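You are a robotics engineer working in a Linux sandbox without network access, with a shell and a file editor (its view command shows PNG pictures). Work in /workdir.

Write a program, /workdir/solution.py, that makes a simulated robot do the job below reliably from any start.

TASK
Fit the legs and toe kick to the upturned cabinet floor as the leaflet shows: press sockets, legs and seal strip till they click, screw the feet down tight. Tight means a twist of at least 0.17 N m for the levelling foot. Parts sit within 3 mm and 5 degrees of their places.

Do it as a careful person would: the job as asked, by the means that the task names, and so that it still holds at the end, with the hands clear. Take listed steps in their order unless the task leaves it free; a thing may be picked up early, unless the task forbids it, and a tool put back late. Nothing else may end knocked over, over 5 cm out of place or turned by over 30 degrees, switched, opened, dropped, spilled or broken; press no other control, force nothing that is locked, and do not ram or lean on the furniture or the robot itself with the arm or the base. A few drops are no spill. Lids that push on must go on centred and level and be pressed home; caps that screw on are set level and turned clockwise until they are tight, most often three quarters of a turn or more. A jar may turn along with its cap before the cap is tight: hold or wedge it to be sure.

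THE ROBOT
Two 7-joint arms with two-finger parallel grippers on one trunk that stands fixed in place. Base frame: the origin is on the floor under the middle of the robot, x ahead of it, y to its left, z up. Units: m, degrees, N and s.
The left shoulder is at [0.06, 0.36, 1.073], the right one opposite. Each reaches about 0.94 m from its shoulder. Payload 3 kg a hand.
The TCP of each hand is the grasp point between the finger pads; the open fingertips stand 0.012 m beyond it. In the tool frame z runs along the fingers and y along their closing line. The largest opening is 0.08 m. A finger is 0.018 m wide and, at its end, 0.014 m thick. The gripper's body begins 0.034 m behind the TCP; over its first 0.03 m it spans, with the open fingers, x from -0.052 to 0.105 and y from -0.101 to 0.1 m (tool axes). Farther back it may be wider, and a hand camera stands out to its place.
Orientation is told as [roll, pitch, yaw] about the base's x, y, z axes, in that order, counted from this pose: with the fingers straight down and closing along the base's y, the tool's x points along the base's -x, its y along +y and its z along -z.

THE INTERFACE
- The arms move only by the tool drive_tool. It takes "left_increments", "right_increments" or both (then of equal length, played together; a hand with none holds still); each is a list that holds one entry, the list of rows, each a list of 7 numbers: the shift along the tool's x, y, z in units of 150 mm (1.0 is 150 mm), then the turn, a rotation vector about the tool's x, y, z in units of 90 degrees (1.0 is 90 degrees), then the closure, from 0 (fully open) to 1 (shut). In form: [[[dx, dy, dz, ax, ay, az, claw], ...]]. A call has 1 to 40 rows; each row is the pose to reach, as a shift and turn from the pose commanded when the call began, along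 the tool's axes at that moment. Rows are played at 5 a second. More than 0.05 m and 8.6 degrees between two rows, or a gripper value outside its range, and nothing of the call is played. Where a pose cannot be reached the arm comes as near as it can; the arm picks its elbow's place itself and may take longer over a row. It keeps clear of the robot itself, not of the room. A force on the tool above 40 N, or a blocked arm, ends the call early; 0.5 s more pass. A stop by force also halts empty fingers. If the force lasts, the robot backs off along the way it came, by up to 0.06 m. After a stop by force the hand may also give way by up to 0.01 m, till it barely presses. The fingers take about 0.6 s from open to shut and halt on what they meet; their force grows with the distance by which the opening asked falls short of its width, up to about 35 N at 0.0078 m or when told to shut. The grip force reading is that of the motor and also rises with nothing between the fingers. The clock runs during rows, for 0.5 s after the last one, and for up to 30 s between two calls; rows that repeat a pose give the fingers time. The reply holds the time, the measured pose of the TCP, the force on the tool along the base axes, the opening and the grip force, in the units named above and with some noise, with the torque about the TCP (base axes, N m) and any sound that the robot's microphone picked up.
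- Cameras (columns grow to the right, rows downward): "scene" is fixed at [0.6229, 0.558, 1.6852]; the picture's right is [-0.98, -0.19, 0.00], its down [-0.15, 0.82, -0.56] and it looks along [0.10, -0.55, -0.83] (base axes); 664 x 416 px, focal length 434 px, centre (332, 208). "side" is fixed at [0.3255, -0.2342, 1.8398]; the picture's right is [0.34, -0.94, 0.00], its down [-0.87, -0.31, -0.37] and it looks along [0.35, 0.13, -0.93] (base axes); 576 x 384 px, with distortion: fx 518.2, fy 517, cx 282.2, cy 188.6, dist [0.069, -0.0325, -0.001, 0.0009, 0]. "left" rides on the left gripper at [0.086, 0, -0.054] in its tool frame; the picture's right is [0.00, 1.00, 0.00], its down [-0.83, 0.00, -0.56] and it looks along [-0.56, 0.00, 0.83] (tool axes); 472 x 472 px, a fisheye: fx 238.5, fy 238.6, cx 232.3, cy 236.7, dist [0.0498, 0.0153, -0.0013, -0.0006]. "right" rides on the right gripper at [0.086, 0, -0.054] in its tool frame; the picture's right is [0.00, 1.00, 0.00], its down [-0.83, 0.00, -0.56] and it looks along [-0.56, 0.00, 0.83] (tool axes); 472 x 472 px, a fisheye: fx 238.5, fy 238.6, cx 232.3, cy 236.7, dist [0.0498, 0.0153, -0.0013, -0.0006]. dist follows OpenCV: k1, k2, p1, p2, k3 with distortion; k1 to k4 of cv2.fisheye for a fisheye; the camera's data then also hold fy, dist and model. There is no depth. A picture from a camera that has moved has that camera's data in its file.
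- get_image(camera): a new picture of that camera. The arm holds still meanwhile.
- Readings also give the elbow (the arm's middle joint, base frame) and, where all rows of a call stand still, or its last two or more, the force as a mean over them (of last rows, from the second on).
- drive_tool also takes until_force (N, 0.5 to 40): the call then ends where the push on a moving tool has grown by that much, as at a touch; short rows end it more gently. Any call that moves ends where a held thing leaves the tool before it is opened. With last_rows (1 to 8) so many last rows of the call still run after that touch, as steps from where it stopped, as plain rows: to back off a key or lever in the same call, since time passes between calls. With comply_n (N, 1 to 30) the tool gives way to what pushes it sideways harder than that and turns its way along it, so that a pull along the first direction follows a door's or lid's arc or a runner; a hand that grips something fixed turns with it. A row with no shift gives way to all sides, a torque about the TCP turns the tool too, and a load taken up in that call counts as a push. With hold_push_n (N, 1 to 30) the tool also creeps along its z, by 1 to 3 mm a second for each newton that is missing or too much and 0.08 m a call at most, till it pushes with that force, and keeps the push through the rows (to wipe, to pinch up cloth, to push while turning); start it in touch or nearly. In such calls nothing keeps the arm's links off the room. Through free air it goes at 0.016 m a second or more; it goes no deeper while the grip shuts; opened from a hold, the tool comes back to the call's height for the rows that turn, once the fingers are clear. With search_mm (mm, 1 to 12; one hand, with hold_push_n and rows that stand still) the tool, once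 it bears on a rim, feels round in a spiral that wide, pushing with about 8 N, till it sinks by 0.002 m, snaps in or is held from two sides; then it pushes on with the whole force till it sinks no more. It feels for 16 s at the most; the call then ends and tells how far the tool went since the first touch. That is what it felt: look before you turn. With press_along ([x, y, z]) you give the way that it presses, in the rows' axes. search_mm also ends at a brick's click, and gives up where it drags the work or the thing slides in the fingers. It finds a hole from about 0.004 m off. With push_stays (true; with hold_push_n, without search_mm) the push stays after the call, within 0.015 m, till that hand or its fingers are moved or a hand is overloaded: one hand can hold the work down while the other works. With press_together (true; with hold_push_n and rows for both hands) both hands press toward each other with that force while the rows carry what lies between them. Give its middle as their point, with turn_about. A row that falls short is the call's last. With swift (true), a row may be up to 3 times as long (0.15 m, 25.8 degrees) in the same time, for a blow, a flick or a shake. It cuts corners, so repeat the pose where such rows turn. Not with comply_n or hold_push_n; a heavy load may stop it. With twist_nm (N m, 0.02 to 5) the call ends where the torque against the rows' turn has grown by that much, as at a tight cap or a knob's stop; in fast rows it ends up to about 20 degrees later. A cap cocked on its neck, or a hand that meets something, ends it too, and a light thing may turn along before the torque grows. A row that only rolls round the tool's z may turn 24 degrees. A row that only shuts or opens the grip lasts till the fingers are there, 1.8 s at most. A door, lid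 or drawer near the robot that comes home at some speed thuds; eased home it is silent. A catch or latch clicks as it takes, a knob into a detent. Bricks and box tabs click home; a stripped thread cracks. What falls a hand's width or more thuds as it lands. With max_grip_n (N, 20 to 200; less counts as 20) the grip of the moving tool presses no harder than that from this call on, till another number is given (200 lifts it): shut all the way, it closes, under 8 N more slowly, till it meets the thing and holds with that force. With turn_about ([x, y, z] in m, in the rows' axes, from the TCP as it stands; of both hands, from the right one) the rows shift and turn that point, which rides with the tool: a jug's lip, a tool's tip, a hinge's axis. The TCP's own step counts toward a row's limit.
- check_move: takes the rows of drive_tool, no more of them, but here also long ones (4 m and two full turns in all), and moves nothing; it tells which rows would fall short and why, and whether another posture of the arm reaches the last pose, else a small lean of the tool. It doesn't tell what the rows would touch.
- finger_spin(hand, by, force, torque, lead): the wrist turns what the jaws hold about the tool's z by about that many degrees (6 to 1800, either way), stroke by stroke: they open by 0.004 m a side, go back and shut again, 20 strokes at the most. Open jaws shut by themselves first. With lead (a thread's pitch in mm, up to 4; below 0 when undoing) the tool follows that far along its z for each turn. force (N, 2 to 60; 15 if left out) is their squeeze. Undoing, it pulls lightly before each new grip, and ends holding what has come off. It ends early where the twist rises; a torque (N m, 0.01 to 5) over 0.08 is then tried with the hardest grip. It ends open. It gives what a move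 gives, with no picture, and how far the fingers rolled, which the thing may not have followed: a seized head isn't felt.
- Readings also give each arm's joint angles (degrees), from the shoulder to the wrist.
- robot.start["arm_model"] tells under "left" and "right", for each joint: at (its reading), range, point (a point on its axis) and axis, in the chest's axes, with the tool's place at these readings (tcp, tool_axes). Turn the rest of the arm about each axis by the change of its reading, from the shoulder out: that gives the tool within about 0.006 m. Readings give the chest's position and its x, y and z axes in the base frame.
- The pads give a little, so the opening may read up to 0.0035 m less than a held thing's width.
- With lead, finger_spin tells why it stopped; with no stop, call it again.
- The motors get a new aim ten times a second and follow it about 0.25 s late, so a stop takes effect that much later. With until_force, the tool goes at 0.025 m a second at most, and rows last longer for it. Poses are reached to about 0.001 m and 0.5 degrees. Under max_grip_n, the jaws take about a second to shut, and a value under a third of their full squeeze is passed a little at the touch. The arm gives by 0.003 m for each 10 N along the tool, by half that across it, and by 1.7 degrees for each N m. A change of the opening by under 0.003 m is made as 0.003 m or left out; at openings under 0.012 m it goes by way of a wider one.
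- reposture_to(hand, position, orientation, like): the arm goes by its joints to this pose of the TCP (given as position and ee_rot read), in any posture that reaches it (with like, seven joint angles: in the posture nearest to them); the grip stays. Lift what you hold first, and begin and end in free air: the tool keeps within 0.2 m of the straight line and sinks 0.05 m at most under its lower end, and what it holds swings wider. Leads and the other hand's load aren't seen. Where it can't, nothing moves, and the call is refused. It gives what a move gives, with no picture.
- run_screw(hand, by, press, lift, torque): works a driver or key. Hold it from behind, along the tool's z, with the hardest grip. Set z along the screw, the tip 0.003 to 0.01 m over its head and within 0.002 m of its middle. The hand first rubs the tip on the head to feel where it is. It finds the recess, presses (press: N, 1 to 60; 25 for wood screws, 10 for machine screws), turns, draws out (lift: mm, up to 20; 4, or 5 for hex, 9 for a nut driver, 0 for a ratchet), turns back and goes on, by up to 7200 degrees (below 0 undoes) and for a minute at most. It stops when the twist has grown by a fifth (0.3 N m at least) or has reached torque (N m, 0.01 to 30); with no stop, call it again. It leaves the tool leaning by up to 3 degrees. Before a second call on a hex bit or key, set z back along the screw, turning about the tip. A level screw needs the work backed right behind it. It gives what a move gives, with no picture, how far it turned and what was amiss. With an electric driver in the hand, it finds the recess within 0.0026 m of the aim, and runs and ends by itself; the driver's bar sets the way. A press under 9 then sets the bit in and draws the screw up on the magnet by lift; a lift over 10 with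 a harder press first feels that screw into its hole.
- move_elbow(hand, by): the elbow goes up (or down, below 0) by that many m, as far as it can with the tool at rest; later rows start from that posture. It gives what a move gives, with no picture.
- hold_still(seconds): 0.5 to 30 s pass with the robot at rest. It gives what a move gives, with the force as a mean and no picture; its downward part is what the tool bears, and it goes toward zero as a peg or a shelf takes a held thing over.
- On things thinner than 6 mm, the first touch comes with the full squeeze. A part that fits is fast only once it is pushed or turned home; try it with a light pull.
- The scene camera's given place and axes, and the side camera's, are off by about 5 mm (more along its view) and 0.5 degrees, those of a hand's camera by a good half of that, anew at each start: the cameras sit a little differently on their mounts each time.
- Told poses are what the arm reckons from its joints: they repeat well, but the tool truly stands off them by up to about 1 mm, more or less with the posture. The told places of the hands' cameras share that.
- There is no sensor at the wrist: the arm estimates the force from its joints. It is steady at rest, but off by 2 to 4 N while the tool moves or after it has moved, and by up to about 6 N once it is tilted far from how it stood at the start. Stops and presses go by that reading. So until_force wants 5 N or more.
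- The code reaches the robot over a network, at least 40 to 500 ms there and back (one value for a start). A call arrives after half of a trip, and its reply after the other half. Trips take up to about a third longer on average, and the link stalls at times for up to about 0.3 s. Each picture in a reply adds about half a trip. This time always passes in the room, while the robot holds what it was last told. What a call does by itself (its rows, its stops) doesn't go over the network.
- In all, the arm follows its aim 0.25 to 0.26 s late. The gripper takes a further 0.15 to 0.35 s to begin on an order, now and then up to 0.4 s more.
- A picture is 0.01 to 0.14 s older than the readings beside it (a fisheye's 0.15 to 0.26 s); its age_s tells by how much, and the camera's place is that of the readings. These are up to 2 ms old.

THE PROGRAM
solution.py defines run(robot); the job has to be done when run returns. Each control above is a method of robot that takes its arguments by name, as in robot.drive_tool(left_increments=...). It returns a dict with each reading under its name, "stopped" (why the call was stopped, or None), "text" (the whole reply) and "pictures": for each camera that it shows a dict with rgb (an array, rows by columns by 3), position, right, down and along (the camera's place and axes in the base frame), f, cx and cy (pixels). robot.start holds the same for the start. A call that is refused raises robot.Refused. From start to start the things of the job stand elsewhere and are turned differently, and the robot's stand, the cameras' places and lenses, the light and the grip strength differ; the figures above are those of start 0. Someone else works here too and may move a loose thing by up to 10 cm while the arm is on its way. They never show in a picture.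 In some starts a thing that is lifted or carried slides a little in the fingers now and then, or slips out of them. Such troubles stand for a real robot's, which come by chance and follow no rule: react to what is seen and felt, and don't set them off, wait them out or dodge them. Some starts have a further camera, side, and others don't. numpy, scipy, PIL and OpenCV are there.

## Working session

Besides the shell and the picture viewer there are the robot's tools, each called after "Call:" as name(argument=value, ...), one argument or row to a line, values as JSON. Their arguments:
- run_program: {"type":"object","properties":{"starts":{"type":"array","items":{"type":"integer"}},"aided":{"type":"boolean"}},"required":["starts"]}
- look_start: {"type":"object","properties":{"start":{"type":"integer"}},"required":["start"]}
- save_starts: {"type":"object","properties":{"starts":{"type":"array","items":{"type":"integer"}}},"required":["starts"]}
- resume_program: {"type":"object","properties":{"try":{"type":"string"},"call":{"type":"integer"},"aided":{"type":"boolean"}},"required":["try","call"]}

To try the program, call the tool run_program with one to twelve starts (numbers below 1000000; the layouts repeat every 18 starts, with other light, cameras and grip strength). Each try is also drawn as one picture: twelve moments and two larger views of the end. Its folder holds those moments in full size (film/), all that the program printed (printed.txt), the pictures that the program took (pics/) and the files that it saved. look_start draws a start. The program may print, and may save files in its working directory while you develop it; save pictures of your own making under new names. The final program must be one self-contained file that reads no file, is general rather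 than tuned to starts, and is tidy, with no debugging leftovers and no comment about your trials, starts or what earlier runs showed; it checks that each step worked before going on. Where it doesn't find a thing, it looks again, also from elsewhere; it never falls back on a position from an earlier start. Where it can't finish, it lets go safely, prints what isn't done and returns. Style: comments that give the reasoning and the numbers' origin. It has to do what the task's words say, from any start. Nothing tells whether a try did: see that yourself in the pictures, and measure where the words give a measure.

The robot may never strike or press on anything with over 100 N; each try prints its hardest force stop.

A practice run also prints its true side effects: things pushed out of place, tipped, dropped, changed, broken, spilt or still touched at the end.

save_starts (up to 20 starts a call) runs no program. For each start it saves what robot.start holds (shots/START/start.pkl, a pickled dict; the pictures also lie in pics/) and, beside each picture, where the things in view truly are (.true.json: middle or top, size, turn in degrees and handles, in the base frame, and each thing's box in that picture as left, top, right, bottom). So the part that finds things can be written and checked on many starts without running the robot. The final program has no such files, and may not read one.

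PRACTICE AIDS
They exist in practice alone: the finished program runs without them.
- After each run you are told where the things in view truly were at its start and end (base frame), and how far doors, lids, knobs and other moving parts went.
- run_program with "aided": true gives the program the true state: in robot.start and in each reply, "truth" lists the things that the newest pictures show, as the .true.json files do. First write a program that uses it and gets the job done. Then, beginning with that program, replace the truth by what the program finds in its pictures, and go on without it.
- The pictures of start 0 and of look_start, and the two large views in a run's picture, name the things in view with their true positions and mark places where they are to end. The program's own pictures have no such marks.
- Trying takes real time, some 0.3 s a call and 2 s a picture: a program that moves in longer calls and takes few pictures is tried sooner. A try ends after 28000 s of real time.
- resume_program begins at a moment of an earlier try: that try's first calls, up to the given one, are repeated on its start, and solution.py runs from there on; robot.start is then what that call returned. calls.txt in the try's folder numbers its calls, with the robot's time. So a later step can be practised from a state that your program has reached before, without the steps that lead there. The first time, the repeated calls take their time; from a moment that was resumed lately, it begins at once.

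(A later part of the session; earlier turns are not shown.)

```bash
cd /workdir/dev; cat src/50_world.py
```

```text
# ---------------------------------------------------------------------------------------------
# What stands where, and which hand poses that leaves free. Costs count in degrees of tilt.
# ---------------------------------------------------------------------------------------------
HOVER = 0.06            # a hand comes to a part from this far back along its fingers
PLAY = 14 * MM          # the jaws open this much wider than the part
LEAST_ROOM = 3 * MM
STEEPEST_PUSH = 22      # the arm gives unevenly, so a more tilted hand would push sideways


@dataclasses.dataclass(eq=False)
class Grasp:
    arm: Arm
    thing: Thing
    held: Thing         # the same in the tool frame
    opening: float      # at which the jaws come to it
    cost: float = 0.0
    square: bool = True     # else the shutting jaws will shove or turn the part

    @property
    def pose(self):
        return self.thing.pose @ inverse(self.held.pose)


def clearing(held):
    """The opening at which the jaws come to a part and leave it."""
    return min(held.grip.width * MM + PLAY, OPEN)


def is_upright(thing):
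    return thing.pose[2, 2] > 0.95


def hand(pose, opening):
    return Thing(hand_solids(round(opening / MM)), pose)


def from_above(kind, yaw, pitch, handle=None):
    """The upright part in the tool frame, gripped by a hand that is turned so."""
    handle = kind.grips[0].handles[0] if handle is None else handle
    return kind.at(inverse(shift(np.multiply(handle, MM)) @ tool(yaw, pitch) @ shift(-PAD * Z)))


# As a rake the strip is held near one end, pointing on from the fingers; a flatter hand could not
# lay it down again.
RAKE = from_above(STRIP, 180, 33, (-110, 0, 13.5))


def holds(thing, grip, step=None):
    """The places where the grip takes the part, how far they run, and the closing lines there."""
    poses = [thing.pose @ spin(Z, turn) for turn in range(0, 360, step or grip.step)]
    rows = [(apply(pose, np.multiply(handle, MM)), pose[:3, :3] @ grip.run * MM, pose[:3, :3] @ grip.across * side)
            for pose, handle, side in itertools.product(poses, grip.handles, (1, -1))]
    _, distinct = np.unique(np.round(rows, 4) + 0.0, axis=0, return_index=True)
    return np.array(rows)[np.sort(distinct)].swapaxes(0, 1)


def level_holds(thing, grip):
    """Those of them that a hand from above can use, with the tool's yaw and roll."""
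    points, runs, lines = holds(thing, grip)
    angles = np.c_[bearing(lines.T) - 90, np.degrees(np.arcsin(lines[:, 2].clip(-1, 1)))]
    level = abs(angles[:, 1]) < min(abs(angles[:, 1]).min() + 12, 46)
    return list(zip(points[level], runs[level], angles[level]))


def jaws_at(point, angles, offset=(0, 0, 0)):
    """The tool pose with that yaw, roll and pitch whose pads' middle is offset so from the point."""
    yaw, roll, pitch = angles
    return shift(point) @ spin(Z, yaw) @ spin(X, roll) @ spin(Y, pitch) @ DOWN @ shift(offset - PAD * Z)


def square_grasps(arm, thing, grip):
    """The ways to take a part without disturbing it."""
    opening = clearing(thing.kind.at(thing.pose, grip))
    # The fingertips must stay off the ground, and off a socket's plate: the hand may go higher.
    floor = thing.heights()[0] + (20 * MM if thing.kind is SOCKET and is_upright(thing) else 2 * MM)
    for (point, _, (yaw, roll)), pitch in itertools.product(level_holds(thing, grip), range(-40, 41, 5)):
        pose = jaws_at(point, (yaw, roll, pitch))
        lift = max(floor - apply(pose, FINGERTIP * Z)[2] + abs(pose[2, :2]) @ [9 * MM, opening / 2 + 14 * MM], 0)
        pose = raised(pose, lift)
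        cost = 2 * abs(roll) + abs(pitch) + lift / MM + arm.strain(pose)
        if thing.kind is STRIP and abs(wrap(bearing(point - thing.centre) - yaw)) > 90:
            cost += 30      # the camera has to look toward the nearer end
        if lift < 6 * MM and cost < np.inf:
            yield Grasp(arm, thing, thing.kind.at(inverse(pose) @ thing.pose, grip), opening, cost)


def rake_grasps(raker, arm, strip, grip):
    """The ways for one of the arms to take the seal strip as a rake."""
    if arm is raker and grip is RAKE.grip and is_upright(strip):
        for end in (0, 180):
            grasp = Grasp(arm, strip, RAKE.at(RAKE.pose @ spin(Z, end)), clearing(RAKE))
            grasp.cost = arm.strain(grasp.pose) + arm.strain(backed(grasp.pose, 0.13))
            yield grasp


def bite(held):
    """How the shutting jaws would meet a part, from rays cast between them 4 mm apart. Returns the
    opening that clears it and a cost: for a part that they turn or shove before they hold it, and
    for one that narrows beside the pads, since it may squirt out there."""
    rays = np.stack(np.meshgrid(np.arange(-12, 13, 4), 0, np.arange(-8, 17, 4)), -1)[0] * MM
    jaws = np.array([rays + OPEN / 2 * Y, rays - OPEN / 2 * Y])
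    bulge = OPEN / MM * (0.5 - held.entry(jaws, jaws[::-1]).clip(0, 1))     # toward each jaw, in mm
    # A pad covers five rays by five. The middle of these nine places is the one aimed at.
    met = np.lib.stride_tricks.sliding_window_view(bulge, (5, 5), (1, 2)).max((3, 4))
    widths, shove = met.sum(0), abs(met[0, 1, 1] - met[1, 1, 1]) / 2
    askew, narrowing = abs(widths[1, 1] - held.grip.width), (widths[1, 1] - widths).clip(0, 8).mean()
    return min(2 * bulge.max() * MM + 8 * MM, OPEN), 2 * askew + (2 + askew / 3) * shove + 20 * narrowing


def in_and_out(pose):
    """A hand comes to a pose along its fingers and leaves it upward."""
    return [backed(pose, d) for d in (0, 0.015, 0.035, HOVER)] + [raised(pose, h) for h in (0.025, 0.05)]


def squared_up(held, opening):
    """A part as the jaws leave it when they have met it askew: centred between them and, if they
    have shut to its width, turned square."""
    points, runs, lines = holds(held, held.grip, 1 if held.grip.step <= 15 else None)
    points = (points + np.linspace(-1, 1, 41)[:, None, None] * runs).reshape(-1, 3)
    motion = shift(-points[norm((points - PAD * Z) * [1, 0, 1]).argmin()] * Y)
    if opening / MM < held.grip.width + 2:
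        motion = swing(lines[lines[:, 1].argmax()], Y, PAD * Z) @ motion
    return held.at(motion @ held.pose)


class World:
    def __init__(self, bench, leaflet):
        self.bench, self.leaflet = bench, leaflet
        self.clutter = np.empty((0, 3))
        self.loose = []
        self.fitted = {}        # (kind, station): the part, posed in the panel's frame
        self.done = set()       # those of them that are also home and tight

    @property
    def panel(self):
        return self.bench.panel

    def assembly(self, keys=None):
        return [part.at(self.panel @ part.pose) for key, part in self.fitted.items()
                if keys is None or key in keys]

    def fixtures(self):
        return [Thing(PANEL, self.panel), self.leaflet] + self.assembly()

    def lacking(self, kind):
        """How many parts of the kind are neither fitted nor known to lie somewhere."""
        return kind.count - [t.kind for t in self.loose + list(self.fitted.values())].count(kind)

    def seat(self, kind, station):
        """Where the part belongs. Toe kick and strip have no station."""
        if station is not None:
            return self.panel @ shift(STATIONS[station] + kind.seat * MM * Z)
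        in_front = STATIONS[2:].mean(0) - CLIP_Y * MM * X
        return self.panel @ shift(in_front + kind.seat * MM * Z) @ spin(Z, -90)

    def note_fitted(self, kind, station, proud=0.0):
        pose = inverse(self.panel) @ raised(self.seat(kind, station), proud)
        self.fitted[kind, station] = kind.at(pose)

    def guesses(self):
        """Lacking parts as they would stand had they dropped into a vacant seat."""
        return [kind.at(raised(self.seat(kind, station), kind.bears * MM)) for kind, station in STEPS
                if self.lacking(kind) and (kind, station) not in self.fitted]

    def review(self, views):
        """Measures anew the loose parts that the views show well; forgets those that are gone."""
        for thing in list(self.loose):
            others = [other for other in self.loose + self.fixtures() if other is not thing]
            clear = [view for view in views if norm(view.eye - thing.centre) < 0.33
                     and view.shows(thing.core(), others).mean() > 0.7]
            if clear:
                measured, support = judge(clear, thing, others)
                thing.pose = measured.pose
                if support < 0.5:
                    self.loose.remove(thing)

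    def cloud(self, without=None):
        """Points on everything that a hand could meet. The panel's lie 3 mm low, so that a part
        or a fingertip may come down on it; the leaflet's 3 mm near, as it is measured from afar."""
        parts = [thing for thing in self.loose + self.assembly() if thing is not without]
        return np.concatenate([self.clutter, self.leaflet.skin(8 * MM) - 3 * MM * X,
                               Thing(PANEL + CORNER_BLOCKS, raised(self.panel, -3 * MM)).skin(8 * MM)]
                              + [thing.skin(5 * MM) for thing in parts])

    def room(self, poses, opening, cloud, held=None, enough=0.012, least=LEAST_ROOM):
        """The least distance of the hand, and of what it holds, from anything, up to `enough`."""
        solids = hand_solids(round(opening / MM))
        whole, body = Thing(solids, np.eye(4)), Thing(solids[4:], np.eye(4))
        for pose in poses:
            corners = apply(pose, body.corners)
            # One wall stands at the bench's back edge, another 0.1 m beyond its right edge.
            enough = min(enough, corners[:, 2].min() - self.bench.height - 5 * MM,
                         self.bench.high[0] - corners[:, 0].max(),
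                         corners[:, 1].min() - self.bench.low[1] + 0.1)
            enough = whole.at(pose).gap(cloud, enough)
            if held:
                enough = held.at(pose @ held.pose).gap(cloud, enough)
            if enough < least:
                break
        return enough

    def overpass(self, arm, line, cloud, room):
        """The line of poses, raised where it lacks that much room; None if the arm cannot do so.
        A part is carried no higher than need be: if it slips, it then falls least."""
        opening = arm.opening if arm.held else max(arm.opening, (1 - arm.closure) * OPEN)

        def lifted(pose, height):
            return arm.within_reach(raised(pose, height - pose[2, 3]), FULL_STRETCH)

        def clear(pose):
            lowest = (arm.held.at(pose @ arm.held.pose) if arm.held else hand(pose, opening)).heights()[0]
            return (lowest > self.bench.height + 0.05       # even unseen, no small part is higher
                    and self.room([pose], opening, cloud, arm.held, room, room) >= room)

        needs = []
        for pose in line:
            heights = np.arange(min(line[0][2, 3], line[-1][2, 3]) if arm.held else pose[2, 3], 1.15, 0.015)
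            needs.append(next((height for height in heights if clear(lifted(pose, height))), None))
            if needs[-1] is None:
                return None
        # Up in good time, and down only after the last obstacle.
        needs = maximum_filter1d(needs, 5, mode='nearest')
        heights = np.minimum(np.maximum.accumulate(needs), np.maximum.accumulate(needs[::-1])[::-1])
        way = [lifted(line[i], heights[i]) for i in (*range(0, len(line) - 1, 2), -1)]
        between = arm.path(way, pace=0.015, start=way[0])
        return way if self.room(between, opening, cloud, arm.held, room, room / 2) >= room / 2 else None

    def crowding(self, pose, opening, cloud):
        """A cost for little room on the way to the pose and from it; infinite if that is blocked."""
        room = self.room(in_and_out(pose), opening, cloud)
        return np.inf if room < LEAST_ROOM else 3 * (0.012 - room) / MM

    def hindrance(self, grasp, cloud):
        """The same for a grasp, whose hand must also clear the part itself."""
        own = hand(grasp.pose, grasp.opening).gap(grasp.thing.skin(3 * MM), 0.01)
        if own < 0.5 * MM:
            return np.inf
        return self.crowding(grasp.pose, grasp.opening, cloud)

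    def awkward_grasps(self, arm, thing, grip):
        """The best way, if any, to get a far or cramped part out of its corner: anywhere along it,
        askew, or with the edges of the pads. That leaves too much choice for a grid."""
        level, cloud, skin = level_holds(thing, grip), self.cloud(without=thing), thing.skin(3 * MM)
        cloud = cloud[norm(cloud - thing.centre) < 0.3 + thing.radius]

        def weigh(choice):
            point, run, (yaw, roll) = level[int(choice[0] * len(level)) % len(level)]
            pose = jaws_at(point + choice[1] * run, choice[2:5] + [yaw, roll, 0], choice[5:] * MM)
            held = thing.kind.at(inverse(pose) @ thing.pose, grip)
            opening, cost = bite(held)
            fingers = hand(pose, opening)
            # What is amiss counts by the millimetre, so that the search is led to where all fits.
            amiss = [arm.stretch(pose) - FULL_STRETCH + 2 * MM, thing.heights()[0] + 2 * MM - fingers.heights()[0],
                     2.5 * MM - fingers.gap(skin, 0.01)]
            amiss.append(4 * MM - self.room(in_and_out(pose), opening, cloud, None, 4 * MM)
                         if max(amiss) < 2 * MM else 0.01)
            cost += min(arm.strain(pose), 200) / 3 + norm(choice[4:] * [0.1, 1, 0, 1]) + 50 * np.maximum(amiss, 0).sum() / MM
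            return Grasp(arm, thing, held, opening, cost, square=False)

        if not level or norm(thing.centre - arm.shoulder) > 0.97 + thing.radius:
            return []
        # Which hold and where along it; the hand's yaw, roll and pitch; its offset in mm. Jaws turn
        # a small part square as they shut, but not a long one.
        spans = np.array([1, 1, 35 if thing.radius < 0.1 else 8, 15, 55, 14, 10, 14])
        best = differential_evolution(lambda choice: weigh(choice).cost, np.c_[-spans, spans], seed=0,
                                      popsize=8, maxiter=100, tol=0.03, recombination=0.9, polish=False)
        return [weigh(best.x)] if best.fun < 100 else []

    def seating(self, arm, held, station, cloud=None):
        """The cost and the tool's pose for fitting the held part, and for a foot the degrees that
        it can be turned from there. Without a cloud, a quick lower bound that ignores obstacles."""
        kind, seat = held.kind, self.seat(held.kind, station)
        tilt = angle(held.pose[:3, 2], -Z)
        if tilt > (STEEPEST_PUSH if kind is not FOOT else 37) or held.grip is not kind.grips[0]:
            return np.inf, None, 0
        if cloud is None and not kind.period:
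            return tilt, None, 0
        options = []
        for turn in range(0, -360, -(kind.period or 15)):       # clockwise
            pose = seat @ spin(Z, turn) @ inverse(held.pose)
            cost = tilt + arm.strain(pose) + arm.strain(raised(pose, 0.05))
            if cloud is not None and cost < np.inf:
                cost += self.crowding(pose, clearing(held), cloud)
            options.append((cost, pose, 0))
        if kind is FOOT:
            free = [cost < np.inf for cost, _, _ in options] * 2 + [False]
            spans = [15 * (min(free.index(False, i) - i, 19) - 1) for i in range(len(options))]
            options = [(tilt + cost / 5 + 2000 / span if span >= 30 else np.inf, pose, span)
                       for (cost, pose, _), span in zip(options, spans)]
        return min(options, key=lambda option: option[0])

    def passing(self, giver, taker, held, station, cloud):
        """The cost of handing the part over in the air, the giver's pose, and the taker's grasp."""
        kind, best = held.kind, (np.inf, None, None)
        if held.pose[0, 2] > 0.5 and held.pose[2, 2] < 0.5:     # the giver's camera is in the way
            return best
        givers = hand(np.eye(4), clearing(held)).skin(6 * MM)
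        # The taker's jaws close the same way as the giver's, or across them.
        grip = kind.grips[0]
        yaws = bearing(held.pose[1, :3]) + np.arange(0, 360, 90) if grip.step == 15 else (0, 180)
        for pitch, yaw, handle in itertools.product(sorted(range(-25, 26, 5), key=abs), yaws, grip.handles):
            taken = from_above(kind, yaw, pitch, handle)
            relative = held.pose @ inverse(taken.pose)
            lean = angle(relative[:3, 2], Z) / 2
            if (abs(pitch) + max(lean - 50, 0) > best[0] or lean > 75
                    or min(hand(backed(relative, d), clearing(taken)).gap(givers, 0.01)
                           for d in (0, 0.03, HOVER)) < 5 * MM):
                continue
            # The hands meet from left and right, leaning alike.
            across, up = unit(Z - relative[:3, 2]) * -giver.side, unit(-Z - relative[:3, 2])
            frame = np.eye(4)
            frame[:3, :3] = [np.cross(across, up), across, up]
            for height in (0.13, 0.155, 0.18, 0.21):
                meeting = place(self.panel) + [0, 0.06 * giver.side, height]
                pose = shift(meeting - apply(frame, held.centre)) @ frame
                takes = [backed(pose @ relative, d) for d in (0, HOVER)]
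                cost = giver.strain(pose) + taker.strain(takes[0]) + max(lean - 50, 0)
                if cost < best[0] and min(self.room([pose, backed(pose, HOVER)], clearing(held), cloud, held),
                                          self.room(takes, clearing(taken), cloud)) > 0.01:
                    cost += self.seating(taker, taken, station, cloud)[0]
                    if cost < best[0]:
                        best = cost, pose, Grasp(taker, kind.at(pose @ held.pose), taken, clearing(taken))
                    break
        return best

    def raking(self, arm, held, thing):
        """The tool's poses before and after a stroke with which the held strip draws a far part
        60 mm nearer, or None. The strip hangs steeply: a flat one would wedge a leg."""
        cloud, others = self.cloud(), self.cloud(without=thing)
        ground = thing.centre * [1, 1, 0] + self.bench.height * Z

        def hanging(turn, behind, slope):
            tip = (shift(ground) @ spin(Z, bearing(ground - arm.shoulder) + turn)
                   @ shift(np.array([behind, 0, 7]) * MM) @ spin(Y, slope) @ spin(X, 180))
            ways = [tip @ shift(np.array([-134, 0, -21]) * MM) @ spin(Z, end) @ inverse(held.pose)
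                    for end in (0, 180)]
            return max(ways, key=lambda pose: pose[2, 3])

        for turn, slope in itertools.product((0, 15, -15, 30, -30), range(90, 65, -4)):
            for behind in range(20, 60, 2):
                start, end = hanging(turn, behind, slope), hanging(turn, behind - 70, slope + 15)
                if held.at(start @ held.pose).gap(cloud, 0.01) > 6 * MM:
                    if (arm.strain(start) + arm.strain(end) < 40
                            and self.room([start, end], 0.02, others, held) > LEAST_ROOM):
                        return start, end
                    break
        return None

    def spots(self, kind, near):
        """Flat places to lay a part on, the nearest to a point first. Cramped ones come last, since
        a part may roll or tip. Only a socket may go on the panel, between the stations."""
        bench, cloud = self.bench, self.cloud()
        points = grid(bench.low + 0.02, bench.high - 0.02, bench.height, 0.02).reshape(-1, 3)
        on_panel = bench.on_panel(points, -0.045) & (kind is SOCKET)
        on_panel &= norm(points[:, None, :2] - apply(self.panel, STATIONS)[:, :2]).min(1) > 0.065
        points[on_panel, 2] = self.panel[2, 3]
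        standing = cloud[~bench.on_panel(cloud, 0.02) | (cloud[:, 2] > self.panel[2, 3])]
        room = cKDTree(standing[:, :2]).query(points[:, :2])[0]
        cramped = (room < 0.055) | ~bench.holds(points, 0.065) | (bench.on_panel(points, 0.065) & ~on_panel)
        cost = norm((points - near)[:, :2]) + 3 * np.maximum(0.08 - room, 0) + cramped
        return [points[i] for i in np.argsort(cost)
                if room[i] > 0.025 and (on_panel[i] or not bench.on_panel(points[i], 0.025))]

    def layings(self, arm, held, near, tipping=False):
        """Ways to set the held part down: the tool's pose, and the part as it will then lie.
        Upright is best, if the hand need not lean by over 45 degrees for that. A last resort is
        to set it down just as it hangs, to tip over."""
        kind, cloud, ways = held.kind, self.cloud(), []
        for rest in kind.rests:     # the part's symmetry leaves a choice of poses for the hand
            hold = min((spin(Z, turn) @ inverse(held.pose) for turn in range(0, 360, kind.period or 3)),
                       key=lambda hold: (rest @ hold)[2, 2])
            ways.append((max(angle((rest @ hold)[:3, 2], -Z), 45), rest, hold))
        ways = [way[1:] for way in sorted(ways, key=lambda way: way[0]) if way[0] < 55]
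        if tipping:
            ways = [(DOWN @ held.pose, inverse(held.pose))]
        for (rest, hold), spot in itertools.product(ways, self.spots(kind, near)[::2]):
            parts = [kind.resting(rest, spot, yaw) for yaw in range(0, 360, 15)]
            for laid in sorted(parts, key=lambda laid: arm.strain(laid.pose @ hold)):
                pose = laid.pose @ hold
                if (arm.strain(pose) < 20 and laid.gap(cloud, 0.01) > 2 * MM
                        and self.bench.holds(apply(laid.pose, laid.corners)).all()
                        and self.crowding(pose, min(arm.opening + PLAY, OPEN), cloud) < np.inf):
                    yield pose, laid
```

```bash
cd /workdir/dev; sed -n 1,290p src/60_job.py
```

```text
# ---------------------------------------------------------------------------------------------
# The job.
# ---------------------------------------------------------------------------------------------
# Where a hand stands to look the bench over, three views at a time: how far ahead of the panel's
# middle and aside of it, and the hand's yaw and pitch. The last round is for the panel itself.
ROUNDS = [((-0.03, 0.31, 0, 10), (0.13, 0.31, 0, 0), (0.07, 0.36, -75, 10)),
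          ((-0.10, 0.22, 20, 15), (0.12, 0.37, -30, 5), (-0.02, 0.37, -110, 10)),
          ((-0.05, 0.07, 0, 10), (0.02, 0.10, -80, 10), (-0.10, 0.0, 25, 20))]


def aligned(thing, seat):
    """The least motion that takes the part to the seat, given its symmetry."""
    motion = shift(place(seat) - place(thing.pose)) @ swing(thing.pose[:3, 2], seat[:3, 2], place(thing.pose))
    if thing.kind.period:
        off = bearing((inverse(seat) @ motion @ thing.pose)[:, 0])
        motion = spin(seat[:3, 2], -wrap(off, thing.kind.period), place(seat)) @ motion
    return motion


class Job:
    def __init__(self, robot):
        readings = dict(robot.start)
        self.arms = self.left, self.right = [Arm(robot, readings, name) for name in ('left', 'right')]
        self.active = self.right    # the arm that last set out
        self.world = None
        self.first_views, self.first_things = [], []
        self.unseen = 0             # how many parts the last search left unfound
        self.misses = 0             # failed attempts with the present hold on a part
        self.fruitless = 0          # searches in a row that gave nothing to take
        self.doubted = []           # places where a close look did not bear a find out

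    def partner(self, arm):
        return self.right if arm is self.left else self.left

    # ----- Getting about

    def route(self, arm, goal):
        """Over whatever is in the way with 20 mm of room (else 8); if need be, bowed toward the
        robot to get round the leaflet."""
        if self.world is None:
            return arm.move(goal)
        arm.snags.append(goal)      # till it has got there
        cloud, straight = self.world.cloud(), arm.path([goal])
        for room, inward in itertools.product((0.02, 0.008), (0, 0.06, 0.12)):
            middle = shift(-inward * X) @ straight[(len(straight) - 1) // 2]
            way = self.world.overpass(arm, [arm.aim] + arm.path([middle, goal], pace=0.019), cloud, room)
            if way:
                arm.move(*way, goal)
                return arm.snags.pop()
        raise Trouble(f'no free way for the {arm.name} arm')

    def park(self, arm):
        home = shift([0.60, 0.56, 1.02] if arm is self.left else [0.64, -0.43, 1.03]) @ tool(0)
        if apart(arm.pose, home)[0] > 0.01:
            self.route(arm, home)

    def travel(self, arm, goal):
        self.park(self.partner(arm))
        self.active = arm
        self.route(arm, goal)

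    def look_from(self, arm, pose):
        self.travel(arm, arm.within_reach(pose, 0.69))
        return arm.look()

    # ----- Finding things

    def find_panel(self):
        """The panel's rough pose from its 16 peg holes, whose spacing also tells its height."""
        for x, y in ((0.51, -0.15), (0.58, 0.0), (0.58, -0.3), (0.45, -0.05)):
            view = self.look_from(self.right, shift([x, y, 1.08]) @ tool(0))
            for below in (0.34, 0.36, 0.32, 0.38, 0.30, 0.40, 0.28):
                middle = np.array([x + 0.17, y, 1.08 - below])
                panel, count = match_panel(find_holes(view, middle, 0.3))
                if count >= 13:
                    return panel
        raise Trouble('the cabinet floor was not found')

    def calibrate_hand(self, arm, rough):
        """Finds how the camera sits on this hand, and returns the panel's pose as it sees it."""
        views = []
        for ahead, aside, yaw, pitch, distance in (
                (-0.01, -0.07, 0, 10, 0.26), (-0.01, 0.07, 0, 10, 0.26), (-0.01, 0.03, 50, 10, 0.22),
                (0.04, 0.03, -10, 0, 0.20), (-0.03, 0.02, -70, 10, 0.22), (-0.01, 0.03, -150, 15, 0.24)):
            point = apply(rough, [ahead, aside * arm.side, 0])
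            views.append(self.look_from(arm, aimed(point, yaw * arm.side, pitch, distance)))
        found = calibrate(views, rough)
        if found:
            # Pictures leave 2 mm of doubt between the camera's height and the panel's: feel it.
            touch = shift(apply(found[1], [-0.08, 0.02 * arm.side, FINGERTIP])) @ tool(-45 * arm.side)
            arm.closure = 1
            arm.move(raised(touch, 0.05), raised(touch, 0.012))
            touched = arm.feel(raised(touch, -0.012), force=5) > 3 * MM
            found = touched and calibrate(views, found[1], arm.pose[2, 3] - FINGERTIP)
            arm.move(raised(touch, 0.02))
            arm.closure = 0
            arm.move(raised(touch, 0.2))
        if not found:
            raise Trouble(f'the {arm.name} camera could not be set up on the peg holes')
        arm.mount, panel = found
        return panel

    def survey(self, arm, panel, stands):
        return [self.look_from(arm, shift(place(panel) + [ahead, aside * arm.side, 0.25])
                               @ tool(yaw * arm.side, pitch))
                for ahead, aside, yaw, pitch in stands]

    def collect(self, views, side, on_panel=False, as_delivered=False):
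        """The lacking parts that the views show on that side of the bench, with their support."""
        world, bench = self.world, self.world.bench
        span = sorted(world.panel[1, 3] + side * np.array((-0.15, 0.2) if on_panel else (0.1, 0.6)))
        area = np.array([[bench.low[0], max(span[0], bench.low[1] - 0.02)], [bench.high[0], span[1]]])
        grounds = [bench.height, world.panel[2, 3]] if on_panel else [bench.height]
        kinds = [kind for kind in KINDS if world.lacking(kind)]
        models = [kind.resting(rest, ground * Z) for kind in kinds for ground in grounds
                  for rest in ([kind.rests[kind.delivered]] if as_delivered else kind.rests)]
        return find_parts(views, models, world.guesses() if on_panel else [], area, bench,
                          world.loose + world.fixtures(), [] if as_delivered else kinds)

    def adopt(self, found):
        """Takes the best finds for the lacking parts. One that lies in what was taken for clutter
        has to be a sure find, and the clutter is then mapped anew."""
        world = self.world
        for thing in sorted(found, key=found.get, reverse=True):
            cluttered = thing.gap(world.clutter, 1) <= 0
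            on_leg = [station for station in range(4) if thing.kind is FOOT
                      and apart(thing.pose, world.seat(FOOT, station))[0] < 0.015]
            if on_leg:      # it may have caught the thread, and must not be lifted then
                world.note_fitted(FOOT, on_leg[0], FOOT.bears * MM)
            elif world.lacking(thing.kind) and (found[thing] > 0.75 or not cluttered):
                world.loose = [other for other in world.loose if not overlap(thing, other)] + [thing]
                if cluttered:
                    self.first_things.append(copy.copy(thing))
                    world.clutter = find_clutter(self.first_views, world.bench, self.first_things)

    def set_up(self):
        self.left.drift = np.zeros(3)
        panel = self.calibrate_hand(self.right, self.find_panel())
        views = {self.right: self.survey(self.right, panel, ROUNDS[0])}
        self.left.drift = place(self.calibrate_hand(self.left, panel)) - place(panel)
        views[self.left] = self.survey(self.left, panel, ROUNDS[0])
        self.first_views = views[self.left] + views[self.right]
        bench = Bench(panel, self.first_views)
        self.world = world = World(bench, find_leaflet(self.first_views, bench))
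        self.adopt({thing: support for arm in self.arms
                    for thing, support in self.collect(views[arm], arm.side, as_delivered=True).items()})
        self.first_things = [copy.copy(thing) for thing in world.loose + world.fixtures()]
        world.clutter = find_clutter(self.first_views, bench, self.first_things)

    def search(self, kind, station):
        """Looks over the bench again, nearest places first, while a part that has gone astray is
        not found or none of the kind is known."""
        world = self.world
        here = (place(self.active.pose) - place(world.panel))[1]
        rounds = sorted(itertools.product(self.arms, ROUNDS),
                        key=lambda entry: abs(entry[0].side * entry[1][0][1] - here)
                        + 0.2 * (entry[1] is ROUNDS[1]))
        for arm, stands in rounds:
            if sum(map(world.lacking, KINDS)) <= self.unseen and (
                    (kind, station) in world.fitted or any(thing.kind is kind for thing in world.loose)):
                break
            views = self.survey(arm, world.panel, stands)
            world.review(views)
            self.adopt(self.collect(views, arm.side, stands is ROUNDS[2]))
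        self.unseen = sum(map(world.lacking, KINDS))

    # ----- Choosing how

    def onward(self, arm, held, station, cloud):
        """The cost of getting a held part to its seat without laying it down."""
        if angle(held.pose[:3, 2], -Z) < 40 and held.grip is held.kind.grips[0]:
            return self.world.seating(arm, held, station, cloud)[0]
        return 10 + self.world.passing(arm, self.partner(arm), held, station, cloud)[0]

    def choose_grasp(self, things, ways, station=..., limit=np.inf):
        """The cheapest of the ways to take one of the things. If a station is given, the part has
        to get there without being laid down, and that counts too."""
        world, options, known, best = self.world, [], {}, None
        for thing, arm in itertools.product(things, self.arms):
            cloud = world.cloud(without=thing)
            for grasp in itertools.chain(*(ways(arm, thing, grip) for grip in thing.kind.grips)):
                upright = station is not ... and is_upright(thing)
                options.append((grasp.cost + (world.seating(arm, grasp.held, station)[0] if upright else 0),
                                grasp, cloud))
        for least, grasp, cloud in sorted(options, key=lambda option: option[0]):
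            if least >= limit:
                break
            grasp.cost += world.hindrance(grasp, cloud)
            if grasp.cost < limit and station is not ...:
                # Grasps that hold the part alike, but for its symmetry, go on alike.
                pose, period = grasp.held.pose, grasp.thing.kind.period
                key = (grasp.arm, grasp.held.grip, *pose[:3, 2].round(2), *place(pose).round(3),
                       period and round(bearing(pose[1, :3])) % period)
                if key not in known:
                    known[key] = self.onward(grasp.arm, grasp.held, station, cloud)
                grasp.cost += known[key]
            if grasp.cost < limit:
                best, limit = grasp, grasp.cost
        return best

    def choose_laying(self, arm, station, ways):
        """The way to set the held part down from which it can be taken on best. Long parts find
        room on the left, whose parts are fitted first."""
        world, kind = self.world, arm.held.kind
        aside = 0.25 if arm.held.radius > 0.1 else 0.25 * arm.side
        near = place(world.panel) + ([0, 0, 0] if kind is SOCKET else [-0.03, aside, 0])
        best, limit = None, 100
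        for count, way in enumerate(itertools.islice(world.layings(arm, arm.held, near), 0, 72, 3)):
            grasp = self.choose_grasp([way[1]], ways, station, limit)
            if grasp:
                best, limit = way, grasp.cost
            elif best is None:
                best = way
            if limit < 25 + 5 * count:
                break
        best = best or next(world.layings(arm, arm.held, near, tipping=True), None)
        if best is None:
            raise Trouble(f'no place to lay the {kind.name} down')
        return best

    # ----- Handling

    def check_hold(self, arm, view=None):
        """Measures how the part sits in the fingers. A leg held across shows this hand's camera
        little but its end, so that is left to the other hand's."""
        if view or arm.held.kind is not LEG or abs(arm.held.pose[2, 2]) > 0.7:
            view = view or arm.look()
            others = [] if apart(view.hand.pose, arm.pose)[0] < MM else [hand(arm.pose, arm.opening)]
            load, support = fit_held(view, arm.load, arm.pose, others)
            if support > 0.5:
                arm.held = load.at(inverse(arm.pose) @ load.pose)

    def close_in(self, grasp):
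        """From the hover pose to the part, and grips it."""
        arm = grasp.arm
        arm.snags.append(grasp.pose)
        if arm.feel(grasp.pose, pace=0.005, force=7) > 2 * MM:
            raise Trouble(f'the {arm.name} hand met something on its way to the {grasp.thing.kind.name}')
        arm.grip(grasp.held, square=grasp.square)
        arm.snags.pop()
        self.misses = 0 if grasp.square else 2
        if not grasp.square:
            arm.held = squared_up(arm.held, arm.opening)

    def take(self, grasp):
        arm, thing, world = grasp.arm, grasp.thing, self.world
        arm.closure = 1 - grasp.opening / OPEN
        # A long part is looked at from higher up, so that an end of it shows.
        self.travel(arm, backed(grasp.pose, HOVER if thing.radius < 0.1 else 0.13))
        view = arm.look()
        others = [other for other in world.loose + world.fixtures() if other is not thing]
        measured, support = judge([view], thing, others)
        world.review([view])
        # Grey on white has faint edges. So what a new search has found again is believed on less.
        if support < (0.3 if any(norm(thing.centre - centre) < 0.01 for centre in self.doubted) else 0.55):
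            self.doubted.append(thing.centre)
            world.loose = [other for other in world.loose if other is not thing]
            arm.snags.append(grasp.pose)
            raise Trouble(f'the {thing.kind.name} is not where it was')
        thing.pose = measured.pose
        if world.hindrance(grasp, world.cloud(without=thing)) == np.inf:
            raise Trouble(f'there is less room round the {thing.kind.name} than it seemed')
        arm.move(backed(grasp.pose, 0.045))
        world.loose = [other for other in world.loose if other is not thing]
        self.close_in(grasp)
        arm.move(raised(arm.aim, 0.035), pace=0.015)
        self.check_hold(arm)

    def let_go(self, arm):
        if arm.held:
            arm.open(min(arm.opening + PLAY, OPEN))
        arm.move(backed(arm.aim, HOVER), pace=0.02)

    def hand_over(self, giver, pose, grasp):
        taker = grasp.arm
        self.travel(giver, pose)
        taker.closure = 1 - grasp.opening / OPEN
        self.route(taker, backed(grasp.pose, 0.11))
        taker.move(backed(grasp.pose, 0.05))
        self.check_hold(giver, taker.look())
        grasp.thing.pose = inverse(aligned(giver.load, grasp.thing.pose)) @ grasp.thing.pose
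        givers = hand(giver.pose, giver.opening + PLAY).skin(6 * MM)
        if hand(grasp.pose, grasp.opening).gap(givers, 0.01) < 2 * MM:
            raise Trouble(f'the {grasp.thing.kind.name} has slid in the {giver.name} hand')
        taker.move(backed(grasp.pose, 0.04))
        self.close_in(grasp)
        self.let_go(giver)
        self.park(giver)
```

```bash
cd /workdir/dev; sed -n 291,560p src/60_job.py
```

```text
        self.active = taker
        self.check_hold(taker)

    def lay_down(self, arm, station=..., ways=square_grasps):
        pose, laid = self.choose_laying(arm, station, ways)
        self.travel(arm, raised(pose, 0.03))
        arm.feel(raised(pose, -8 * MM), force=5)
        self.world.loose.append(laid)
        self.let_go(arm)

    def take_rake(self, arm):
        """Takes the seal strip as a rake. As a rule it first has to be laid where that can be done."""
        ways = functools.partial(rake_grasps, arm)
        for _ in range(4):
            strips = [thing for thing in self.world.loose if thing.kind is STRIP]
            grasp = self.choose_grasp(strips, ways)
            if grasp:
                return self.take(grasp)
            grasp = self.choose_grasp(strips, square_grasps) or self.choose_grasp(strips, self.world.awkward_grasps)
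            if grasp:
                self.take(grasp)
                self.lay_down(grasp.arm, ways=ways)
        raise Trouble('a part is out of reach, and there is nothing to draw it in with')

    def rake(self, things):
        """Draws in a part that lies beyond the fingers' reach."""
        world = self.world
        jobs = [(arm, thing) for thing, arm in itertools.product(things, self.arms)
                if thing.centre[0] > world.panel[0, 3] + 0.15 and thing.radius < 0.1
                and world.raking(arm, RAKE, thing)]
        if not jobs:
            raise Trouble('no part of the next kind is in sight and in reach')
        arm, thing = jobs[0]
        self.take_rake(arm)
        self.travel(arm, raised(world.raking(arm, RAKE, thing)[0], 0.06))
        self.check_hold(arm)
        stroke = world.raking(arm, arm.held, thing)
        if stroke is None:
            raise Trouble('the seal strip has slid in the fingers')
        arm.move(raised(stroke[0], 0.05))
        arm.feel(stroke[0], pace=0.005, force=7)
        arm.feel(stroke[1], force=8)
        arm.move(raised(arm.aim, 0.06), pace=0.015)
        self.fruitless = 0

    # ----- Fitting

    def sight_seat(self, view, kind, station, hidden_by):
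        """The part's seat as this picture shows it. The same picture shows the held part, so the
        errors of arm and camera drop out."""
        world = self.world
        holes = [Thing(HOLE, world.panel @ shift(hole)) for number, hole in enumerate(HOLES)
                 if (SOCKET, number // 4) not in world.fitted]
        seat = world.seat(kind, station)
        fit = Fit([view], holes + world.assembly(), [2 * MM, 2 * MM, 0.5 * MM, 0, 0, 0.5],
                  shift(place(seat)), hidden_by + world.loose, windows=(3, 2, 1.2, 0.8))
        if fit.support < 0.4:       # a poor picture: the panel's last measure has to do
            return seat
        # The panel has 2 mm of play between its corner blocks; the bench keeps its height.
        world.bench.panel = raised(fit.motion @ world.panel, -fit.step[2])
        return fit.motion @ seat

    def set_on(self, arm, station, pose):
        """Lines the part up over its seat and lowers it till it bears. Returns the seated pose."""
        kind = arm.held.kind
        above = (kind.entry + 12) * MM
        self.travel(arm, raised(pose, above))
        for _ in range(3):
            view = arm.look()
            self.check_hold(arm, view)
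            pose = aligned(arm.load, self.sight_seat(view, kind, station, [arm.load])) @ arm.pose
            distance, turn = apart(arm.pose, raised(pose, above))
            if distance < 2.5 * MM and turn < 1.5:
                break
            arm.move(raised(pose, above))
        arm.heard = ''
        arm.feel(raised(pose, above - 8 * MM), raised(pose, -MM))
        if arm.pose[2, 3] - pose[2, 3] > (kind.bears + 2.5) * MM:       # caught on a rim: feel round
            arm.press([arm.aim] * 10, 10, search_mm=4)
        return pose

    def press_home(self, arm, pose):
        """Presses the part till it clicks. The strip does so only within 2 mm of its place, and
        nothing guides it lengthwise, so it is also tried a little to either side."""
        kind, lengthwise = arm.held.kind, arm.load.pose[:3, 0]
        for offset in (0, 1.5, -1.5, 3, -3, 4.5, -4.5) if kind is STRIP else (0,):
            if kind is STRIP and 'snap' not in arm.heard:
                slide = (place(pose) - place(arm.pose)) @ lengthwise + offset * MM
                arm.drive([shift(slide * lengthwise + MM * Z) @ arm.pose] * 3)
            if 'snap' not in arm.heard:
                arm.press([arm.aim] * 10, 30)
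            for _ in range(5):      # beyond 30 N, in steps of about 4 N up to the robot's own stop
                if 'snap' in arm.heard or arm.drive([shift(2.2 * MM * arm.downward()) @ arm.aim] * 3):
                    break
            arm.press([arm.aim] * 5, 2)
            if 'snap' in arm.heard:
                return
            if arm.pose[2, 3] - pose[2, 3] > (kind.bears + 3) * MM:
                break
        raise Trouble(f'the {kind.name} did not click')

    def stroke(self, arm, station, span):
        """Turns the gripped foot clockwise under a light push, as far as the hand has room, and
        lets go. Returns how high the foot then stands and the twist that it held against."""
        world, start, axis = self.world, arm.aim, place(arm.load.pose)
        foot, arm.held = arm.held, None     # once on its thread it is never lifted: the leg would come too
        turned, stopped = 0, None
        while turned < span - 12 and not stopped:
            # 90 degrees a call, so that the push is taken up anew as the foot sinks.
            turns = np.linspace(turned, min(turned + 90, span - 12), 13)[1:]
            level = raised(start, arm.pose[2, 3] - start[2, 3])
            stopped = arm.press([spin(Z, -turn, axis) @ level for turn in turns], 5, twist_nm=0.5)
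            turned = turns[-1]
        # The wrist's own friction blurs its torque by 0.2 N m. So the pads are wound on till they
        # slip on a tight foot, and the twist is what the reading drops by as they let go.
        arm.drive([spin(Z, -turn, axis) @ arm.aim for turn in (3, 6, 9, 12, 12, 12)])
        proud = (arm.pose @ foot.pose)[2, 3] - world.seat(FOOT, station)[2, 3]
        twist = arm.reading('wrist_torque')[2]
        arm.open(clearing(foot))
        world.note_fitted(FOOT, station, proud)
        return proud, twist - arm.reading('wrist_torque')[2]

    def sight_foot(self, view, station):
        """How far above its seat the picture shows a foot that stands on its leg."""
        world = self.world
        foot = FOOT.at(raised(world.seat(FOOT, station), 4 * MM))
        others = world.assembly(set(world.fitted) - {(FOOT, station)})
        fit = Fit([view], [foot], [MM / 2, MM / 2, 5 * MM, 0, 0, 0], foot.pose, others)
        world.note_fitted(FOOT, station, 4 * MM + fit.step[2])
        return 4 * MM + fit.step[2]

    def screw_down(self, station):
        """Tightens a foot that stands on its leg, stroke by stroke, from the roomiest hold."""
        world = self.world
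        foot = world.fitted.pop((FOOT, station))
        cloud = world.cloud()
        world.fitted[FOOT, station] = foot
        holds = [(arm, from_above(FOOT, 0, pitch)) for arm in self.arms for pitch in range(-30, 31, 5)]
        arm, held = min(holds, key=lambda hold: world.seating(*hold, station, cloud)[0]
                        + 10 * (hold[0] is not self.active))
        _, start, span = world.seating(arm, held, station, cloud)
        if span == 0:
            raise Trouble('there is no room to turn the foot')
        axis, proud = place(world.seat(FOOT, station)), foot.pose[2, 3] - FOOT.seat * MM
        arm.closure = 1 - clearing(held) / OPEN
        # The thread's pitch is 3 mm, so three turns take the foot home; six are allowed.
        for _ in range(6 * 360 // (span - 12) + 1):
            ways = [spin(Z, -turn, axis) @ raised(start, proud + 4 * MM) for turn in np.arange(0, span + 1, 6.5)]
            nearest = min(range(len(ways)), key=lambda i: apart(ways[i], arm.aim)[1])
            if np.less(apart(ways[nearest], arm.aim), (8 * MM, 8)).all():
                arm.move(*ways[nearest::-1], raised(start, proud))      # back round the foot
            else:
                self.travel(arm, backed(raised(start, proud), HOVER))
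                arm.feel(raised(start, proud), pace=0.005, force=7)
            # Under 25 N of grip the pads slip at about 0.5 N m, which spares the thread.
            del world.fitted[FOOT, station]     # till the jaws have found it there
            arm.grip(FOOT.at(inverse(arm.pose) @ raised(start, proud) @ held.pose), force=25)
            proud, twist = self.stroke(arm, station, span)
            if twist > 0.26:        # half as much again as the 0.17 N m asked for
                self.let_go(arm)
                if proud > 4 * MM or ALWAYS_SIGHT:      # jammed, or only the hand's reckoning has drifted?
                    proud = self.sight_foot(arm.look(), station)
                if proud < 4 * MM:
                    return
        raise Trouble('the foot does not get tight')

    def install(self, arm, station, pose, span):
        kind = arm.held.kind
        pose = self.set_on(arm, station, pose)
        proud = arm.pose[2, 3] - pose[2, 3]
        if kind is FOOT:
            self.stroke(arm, station, span)
            return
        if kind is not BOARD:
            self.press_home(arm, pose)
        elif proud > 5 * MM:        # its clips just slide down the legs
            raise Trouble('the toe kick does not go on')
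        self.world.note_fitted(kind, station)
        self.world.done.add((kind, station))
        self.let_go(arm)

    def advance(self, kind, station):
        """Does the next step toward having a part of that kind home at the station."""
        world = self.world
        arm = next((arm for arm in self.arms if arm.held), None)
        if arm is None:
            self.search(kind, station)
            if (kind, station) in world.fitted:
                self.screw_down(station)
                return world.done.add((kind, station))
            # What has fallen on the panel comes first: it may be in the way there.
            things = [thing for thing in world.loose if thing.kind is kind]
            things = [thing for thing in things if world.bench.on_panel(thing.centre)] or things
            grasp = (self.choose_grasp(things, square_grasps, station)
                     or self.choose_grasp(things, square_grasps)
                     or self.choose_grasp(things, world.awkward_grasps))
            self.fruitless = 0 if grasp else self.fruitless + 1
            if grasp:
                return self.take(grasp)
            try:
                return self.rake(things)
            finally:        # moved or not, they are looked for anew
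                world.loose, self.unseen = [thing for thing in world.loose if thing not in things], 0
        if arm.held.kind is not kind:
            return self.lay_down(arm)
        cloud = world.cloud()
        if self.misses < 2:     # else a fresh hold is the likeliest cure
            cost, pose, span = world.seating(arm, arm.held, station, cloud)
            if cost < np.inf:
                return self.install(arm, station, pose, span)
            if angle(arm.held.pose[:3, 2], -Z) > 40 or arm.held.grip is not kind.grips[0]:
                cost, pose, grasp = world.passing(arm, self.partner(arm), arm.held, station, cloud)
                if cost < np.inf:
                    return self.hand_over(arm, pose, grasp)
        return self.lay_down(arm, station)

    def back_off(self):
        """Gets both hands clear of whatever they were at: the empty ones first."""
        self.misses += 1
        for arm in sorted(self.arms, key=lambda arm: arm.held is not None):
            with contextlib.suppress(Trouble):
                if arm.held:
                    arm.move(raised(arm.aim, 0.05))
                elif arm.pose[2, 3] < 1.0:
                    arm.open(min(max(arm.opening + 0.01, 0.035), OPEN))
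                    arm.move(backed(arm.aim, 0.05))
            with contextlib.suppress(Trouble):
                arm.right_wrist()

    def persist(self, step, finished, attempts):
        """Repeats the step till the condition holds, backing off from whatever goes wrong."""
        for _ in range(attempts):
            try:
                step()
            except Trouble as trouble:
                print(f'Trouble: {trouble}.')
                self.back_off()
            if finished():
                return True
        return False

    def work(self):
        if self.persist(self.set_up, lambda: self.world, 3):
            for step in STEPS:
                self.persist(lambda: self.advance(*step), lambda: step in self.world.done or self.fruitless > 2, 20)
                if step not in self.world.done:
                    break

    def leave(self):
        """Puts down what is still held, takes the hands clear, and tells what is not done."""
        for arm in self.arms:
            if arm.held:
                self.persist(lambda: self.lay_down(arm), lambda: not arm.held, 3)
            self.persist(lambda: self.park(arm), lambda: arm.pose[2, 3] > 1.0, 3)
        undone = [kind.name for kind, station in STEPS
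                  if not self.world or (kind, station) not in self.world.done]
        print('Not done: ' + ', '.join(undone) + '.' if undone else 'All parts are fitted.')


def run(robot):
    job = Job(robot)
    try:
        job.work()
    finally:
        job.leave()
```

```bash
cd /workdir/dev; for n in 100 105 110 115 120; do echo -n "$n: "; cat src/*.py | awk -v n=$n 'length>n' | wc -l; done; cat debug.py | cut -c1-200; python3 -c "import pyflakes" ; python3 -c "import pycodestyle"; python3 --version
```

```text
100: 81
105: 27
110: 11
115: 4
120: 1


# ======================= development only =======================
import pickle, time, traceback, sys, os
np.set_printoptions(precision=2, suppress=True, linewidth=200); ALWAYS_SIGHT = True
_LOG = open('log.txt', 'w', buffering=1); _S = {'call': 0, 'pic': 0, 'job': None, 'truth': None, 't': 0, 'depth': 0}
def log(*a): print(f"[{_S['call']:4d} {_S['t']:6.1f}]", *a, file=_LOG)
_print = print
def print(*a, **k):
    _print(*a, **k)
    if 'file' not in k: log('PRINT', *a)
def _pp(T):
    l, y = lean_and_yaw(T); return f"{place(T)*1000} lean {l[:2]} yaw {y:.1f}"
class _Robot:
    def __init__(s, r): s.r = r; s.start = r.start; s.Refused = r.Refused
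    def __getattr__(s, name):
        def f(**k):
            r = getattr(s.r, name)(**k); _S['call'] += 1; _S['t'] = r.get('time_s', _S['t'])
            if r.get('truth'): _S['truth'] = r['truth']
            h = 'left' if 'left_increments' in k or k.get('hand') == 'left' else 'right'
            if name != 'get_image' and h + '_position' in r:
                n = len(k[h + '_increments'][0]) if h + '_increments' in k else 0
                o = {a: b for a, b in k.items() if 'increments' not in a and a != 'press_along'}
                extra = {a: b for a, b in r.items() if not a.startswith(('left', 'right', 'chest', 'time', 'text', 'stopped', 'pictures', 'truth'))}
                log('    .', h[0], name if name != 'drive_tool' else n, o or '', np.array(r[h + '_position']) * 1000, r[h + '_ee_rot'], 'F', r[h + '_force'], 'T', r[h + '_wrist_torque'], 'o', r[h + '_
            return r
        return f
_K = {k.name: k for k in KINDS}
_th = lambda t: t and (t.kind.name, t.pose, t.kind.grips.index(t.grip))
_unth = lambda t: t and _K[t[0]].at(t[1], _K[t[0]].grips[t[2]])
_look = Arm.look
def _newlook(self):
    v = _look(self); picture = self.readings['pictures'][self.name]; v.n = _S['pic']; _S['pic'] += 1
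    w = _S['job'].world
    th = _th
    pickle.dump(dict(pic={k: x for k, x in picture.items()}, mount=self.mount, pose=self.pose, opening=self.opening, drift=self.drift, truth=_S['truth'], held=self.held and th(self.held), name=self.na
                     loose=w and [th(t) for t in w.loose], fitted=w and [th(t) for t in w.assembly()], panel=w and w.panel), open(f'v{v.n:03d}.pkl', 'wb'))
    note = ''
    for a in _S['job'].arms:
        if a.held and _S['truth']:
            L = a.load; c = [t for t in _S['truth'] if t['name'].split()[-1] in L.kind.name + ' board' and norm(np.array(t['centre']) - L.centre) < 0.04 and ('board' not in t['name'] or L.kind is BOAR
            if c:
                t = min(c, key=lambda t: norm(np.array(t['centre']) - L.centre)); e = (np.array(t['centre']) - L.centre) @ a.pose[:3, :3] * 1000
                note += f" HELD {a.name[0]} {L.kind.name} err(tool) {e.round(1)} tilt {t['tilt']} vs {angle(L.pose[:3,2], Z):.0f} yaw {wrap(t['yaw'] - bearing(L.pose[:,0]), 90):.0f}"
    log('  look', v.n, self.name, note); return v
Arm.look = _newlook
_fit = Fit.__init__
def _newfit(self, views, things, doubt, axes, *a, **k):
    _fit(self, views, things, doubt, axes, *a, **k)
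    who = sys._getframe(1).f_code.co_name
    if who not in ("fit_resting", "find_leaflet", "fitted", "<genexpr>", "tumbled"):
        log('  fit', who, [v.n for v in views], len(things), 'step', self.step * [1e3, 1e3, 1e3, 1, 1, 1], 'spread', self.spread * [1e3, 1e3, 1e3, 1, 1, 1], f'seen {self.seen:.2f} sup {self.support:.2
Fit.__init__ = _newfit
def _short(x):
    if isinstance(x, Arm): return x.name
    if isinstance(x, Kind): return x.name
    if isinstance(x, Grasp): return f'Grasp({x.arm.name} {_short(x.thing)} g{x.held.kind.grips.index(x.held.grip)} {"" if x.square else "AWKWARD "}{_pp(x.pose)} cost {x.cost:.0f})'
    if isinstance(x, np.ndarray) and x.shape == (4, 4): return _pp(x)
    if isinstance(x, (int, float, str, type(None))): return str(x)
    if isinstance(x, Thing): return f'{x.kind and x.kind.name}{"" if x.pose[2,2] > 0.999 else round(angle(x.pose[:3,2], Z))}@{(x.centre*1000).round(1)}'
    return type(x).__name__
def _trace(cls, name, after=None):
    f = getattr(cls, name)
    def g(self, *a, **k):
        t = time.process_time(); log('>', name, *map(_short, a))
        r = f(self, *a, **k); dt = time.process_time() - t
        if r is not None or after or dt > 3: log('<', name, _short(r), f'{dt:.1f}s', after(self, *a) if after else '')
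        return r
    setattr(cls, name, g)
def _dump(job, *a):
    w = job.world
    pickle.dump(dict(low=w.bench.low, high=w.bench.high, panel=w.panel, leaflet=w.leaflet.pose, clutter=w.clutter, loose=[_th(t) for t in w.loose], mounts=[a.mount for a in job.arms], drift=job.left.d
    return f'panel {place(w.panel)*1000} {bearing(w.panel[:,0]):.2f} drift {job.left.drift*1000} bench {w.bench.low} {w.bench.high} clutter {len(w.clutter)} ' + ' | '.join(_short(t) for t in w.loose)
for _n in TRACE: 
    if hasattr(Job, _n): _trace(Job, _n, {'set_up': _dump, 'set_on': lambda j, arm, *a: f'z {arm.pose[2,3]*1000:.1f}'}.get(_n))
_fh = fit_held
def fit_held(view, load, tool, others=()):
    r, s = _fh(view, load, tool, others)
    log('  hold', view.n, load.kind.name, 'moved', ((r.centre - load.centre) @ tool[:3, :3] * 1000).round(1), f'{angle(r.pose[:3,2], load.pose[:3,2]):.1f} sup {s:.2f}'); return r, s
_adopt = Job.adopt
def _newadopt(self, found):
    log('  found', ' | '.join(f'{_short(t)} {s:.2f}' for t, s in found.items())); _adopt(self, found)
Job.adopt = _newadopt
_stroke = Job.stroke
def _newstroke(self, arm, station, span):
    p, t = _stroke(self, arm, station, span); log(f'  stroke {span} proud {p*1000:.1f} twist {t:.2f}'); return p, t
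Job.stroke = _newstroke
_K = {k.name: k for k in KINDS}
def _state(job):
    w = job.world; th = _th
    return dict(bench=dict(vars(w.bench)), leaflet=w.leaflet.pose, clutter=w.clutter, loose=[th(t) for t in w.loose], fitted={(k.name, st): t.pose for (k, st), t in w.fitted.items()},
                arms=[dict(mount=a.mount, drift=a.drift, held=th(a.held), pinch=a.pinch, aim=a.aim, closure=a.closure) for a in job.arms], done=[(k.name, st) for k, st in w.done], active=job.active.na
def _restore(job, d):
    th = _unth
    b = Bench.__new__(Bench); vars(b).update(d['bench']); w = job.world = World(b, Thing(LEAFLET, d['leaflet']))
    w.clutter = d['clutter']; w.loose = [th(t) for t in d['loose']]; w.fitted = {(_K[k], st): _K[k].at(p) for (k, st), p in d['fitted'].items()}
    for a, e in zip(job.arms, d['arms']): vars(a).update(e); a.held = th(e['held'])
    w.done = {(_K[k], st) for k, st in d['done']}; job.active = getattr(job, d['active']); job.unseen = d['unseen']; _S['pic'] = d['pic']; _S['call'] = d['call']
_advance = Job.advance
def _newadvance(self, kind, station):
    if (kind, station) in self.world.done: return
    pickle.dump(_state(self), open(f"s{_S['call']}.pkl", 'wb')); log('ADVANCE', kind.name, station); return _advance(self, kind, station)
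Job.advance = _newadvance
_init = Job.__init__
def _newinit(self, robot): _S['job'] = self; _init(self, robot)
Job.__init__ = _newinit
_run = run
def run(robot):
    t = time.process_time()
    try: _run(_Robot(robot))
    except Exception:
        log(traceback.format_exc()); _print(traceback.format_exc()[-600:])
    log('END cpu', time.process_time() - t)
Python 3.13.15Traceback (most recent call last):
  File "<string>", line 1, in <module>
    import pyflakes
ModuleNotFoundError: No module named 'pyflakes'
Traceback (most recent call last):
  File "<string>", line 1, in <module>
    import pycodestyle
ModuleNotFoundError: No module named 'pycodestyle'
```

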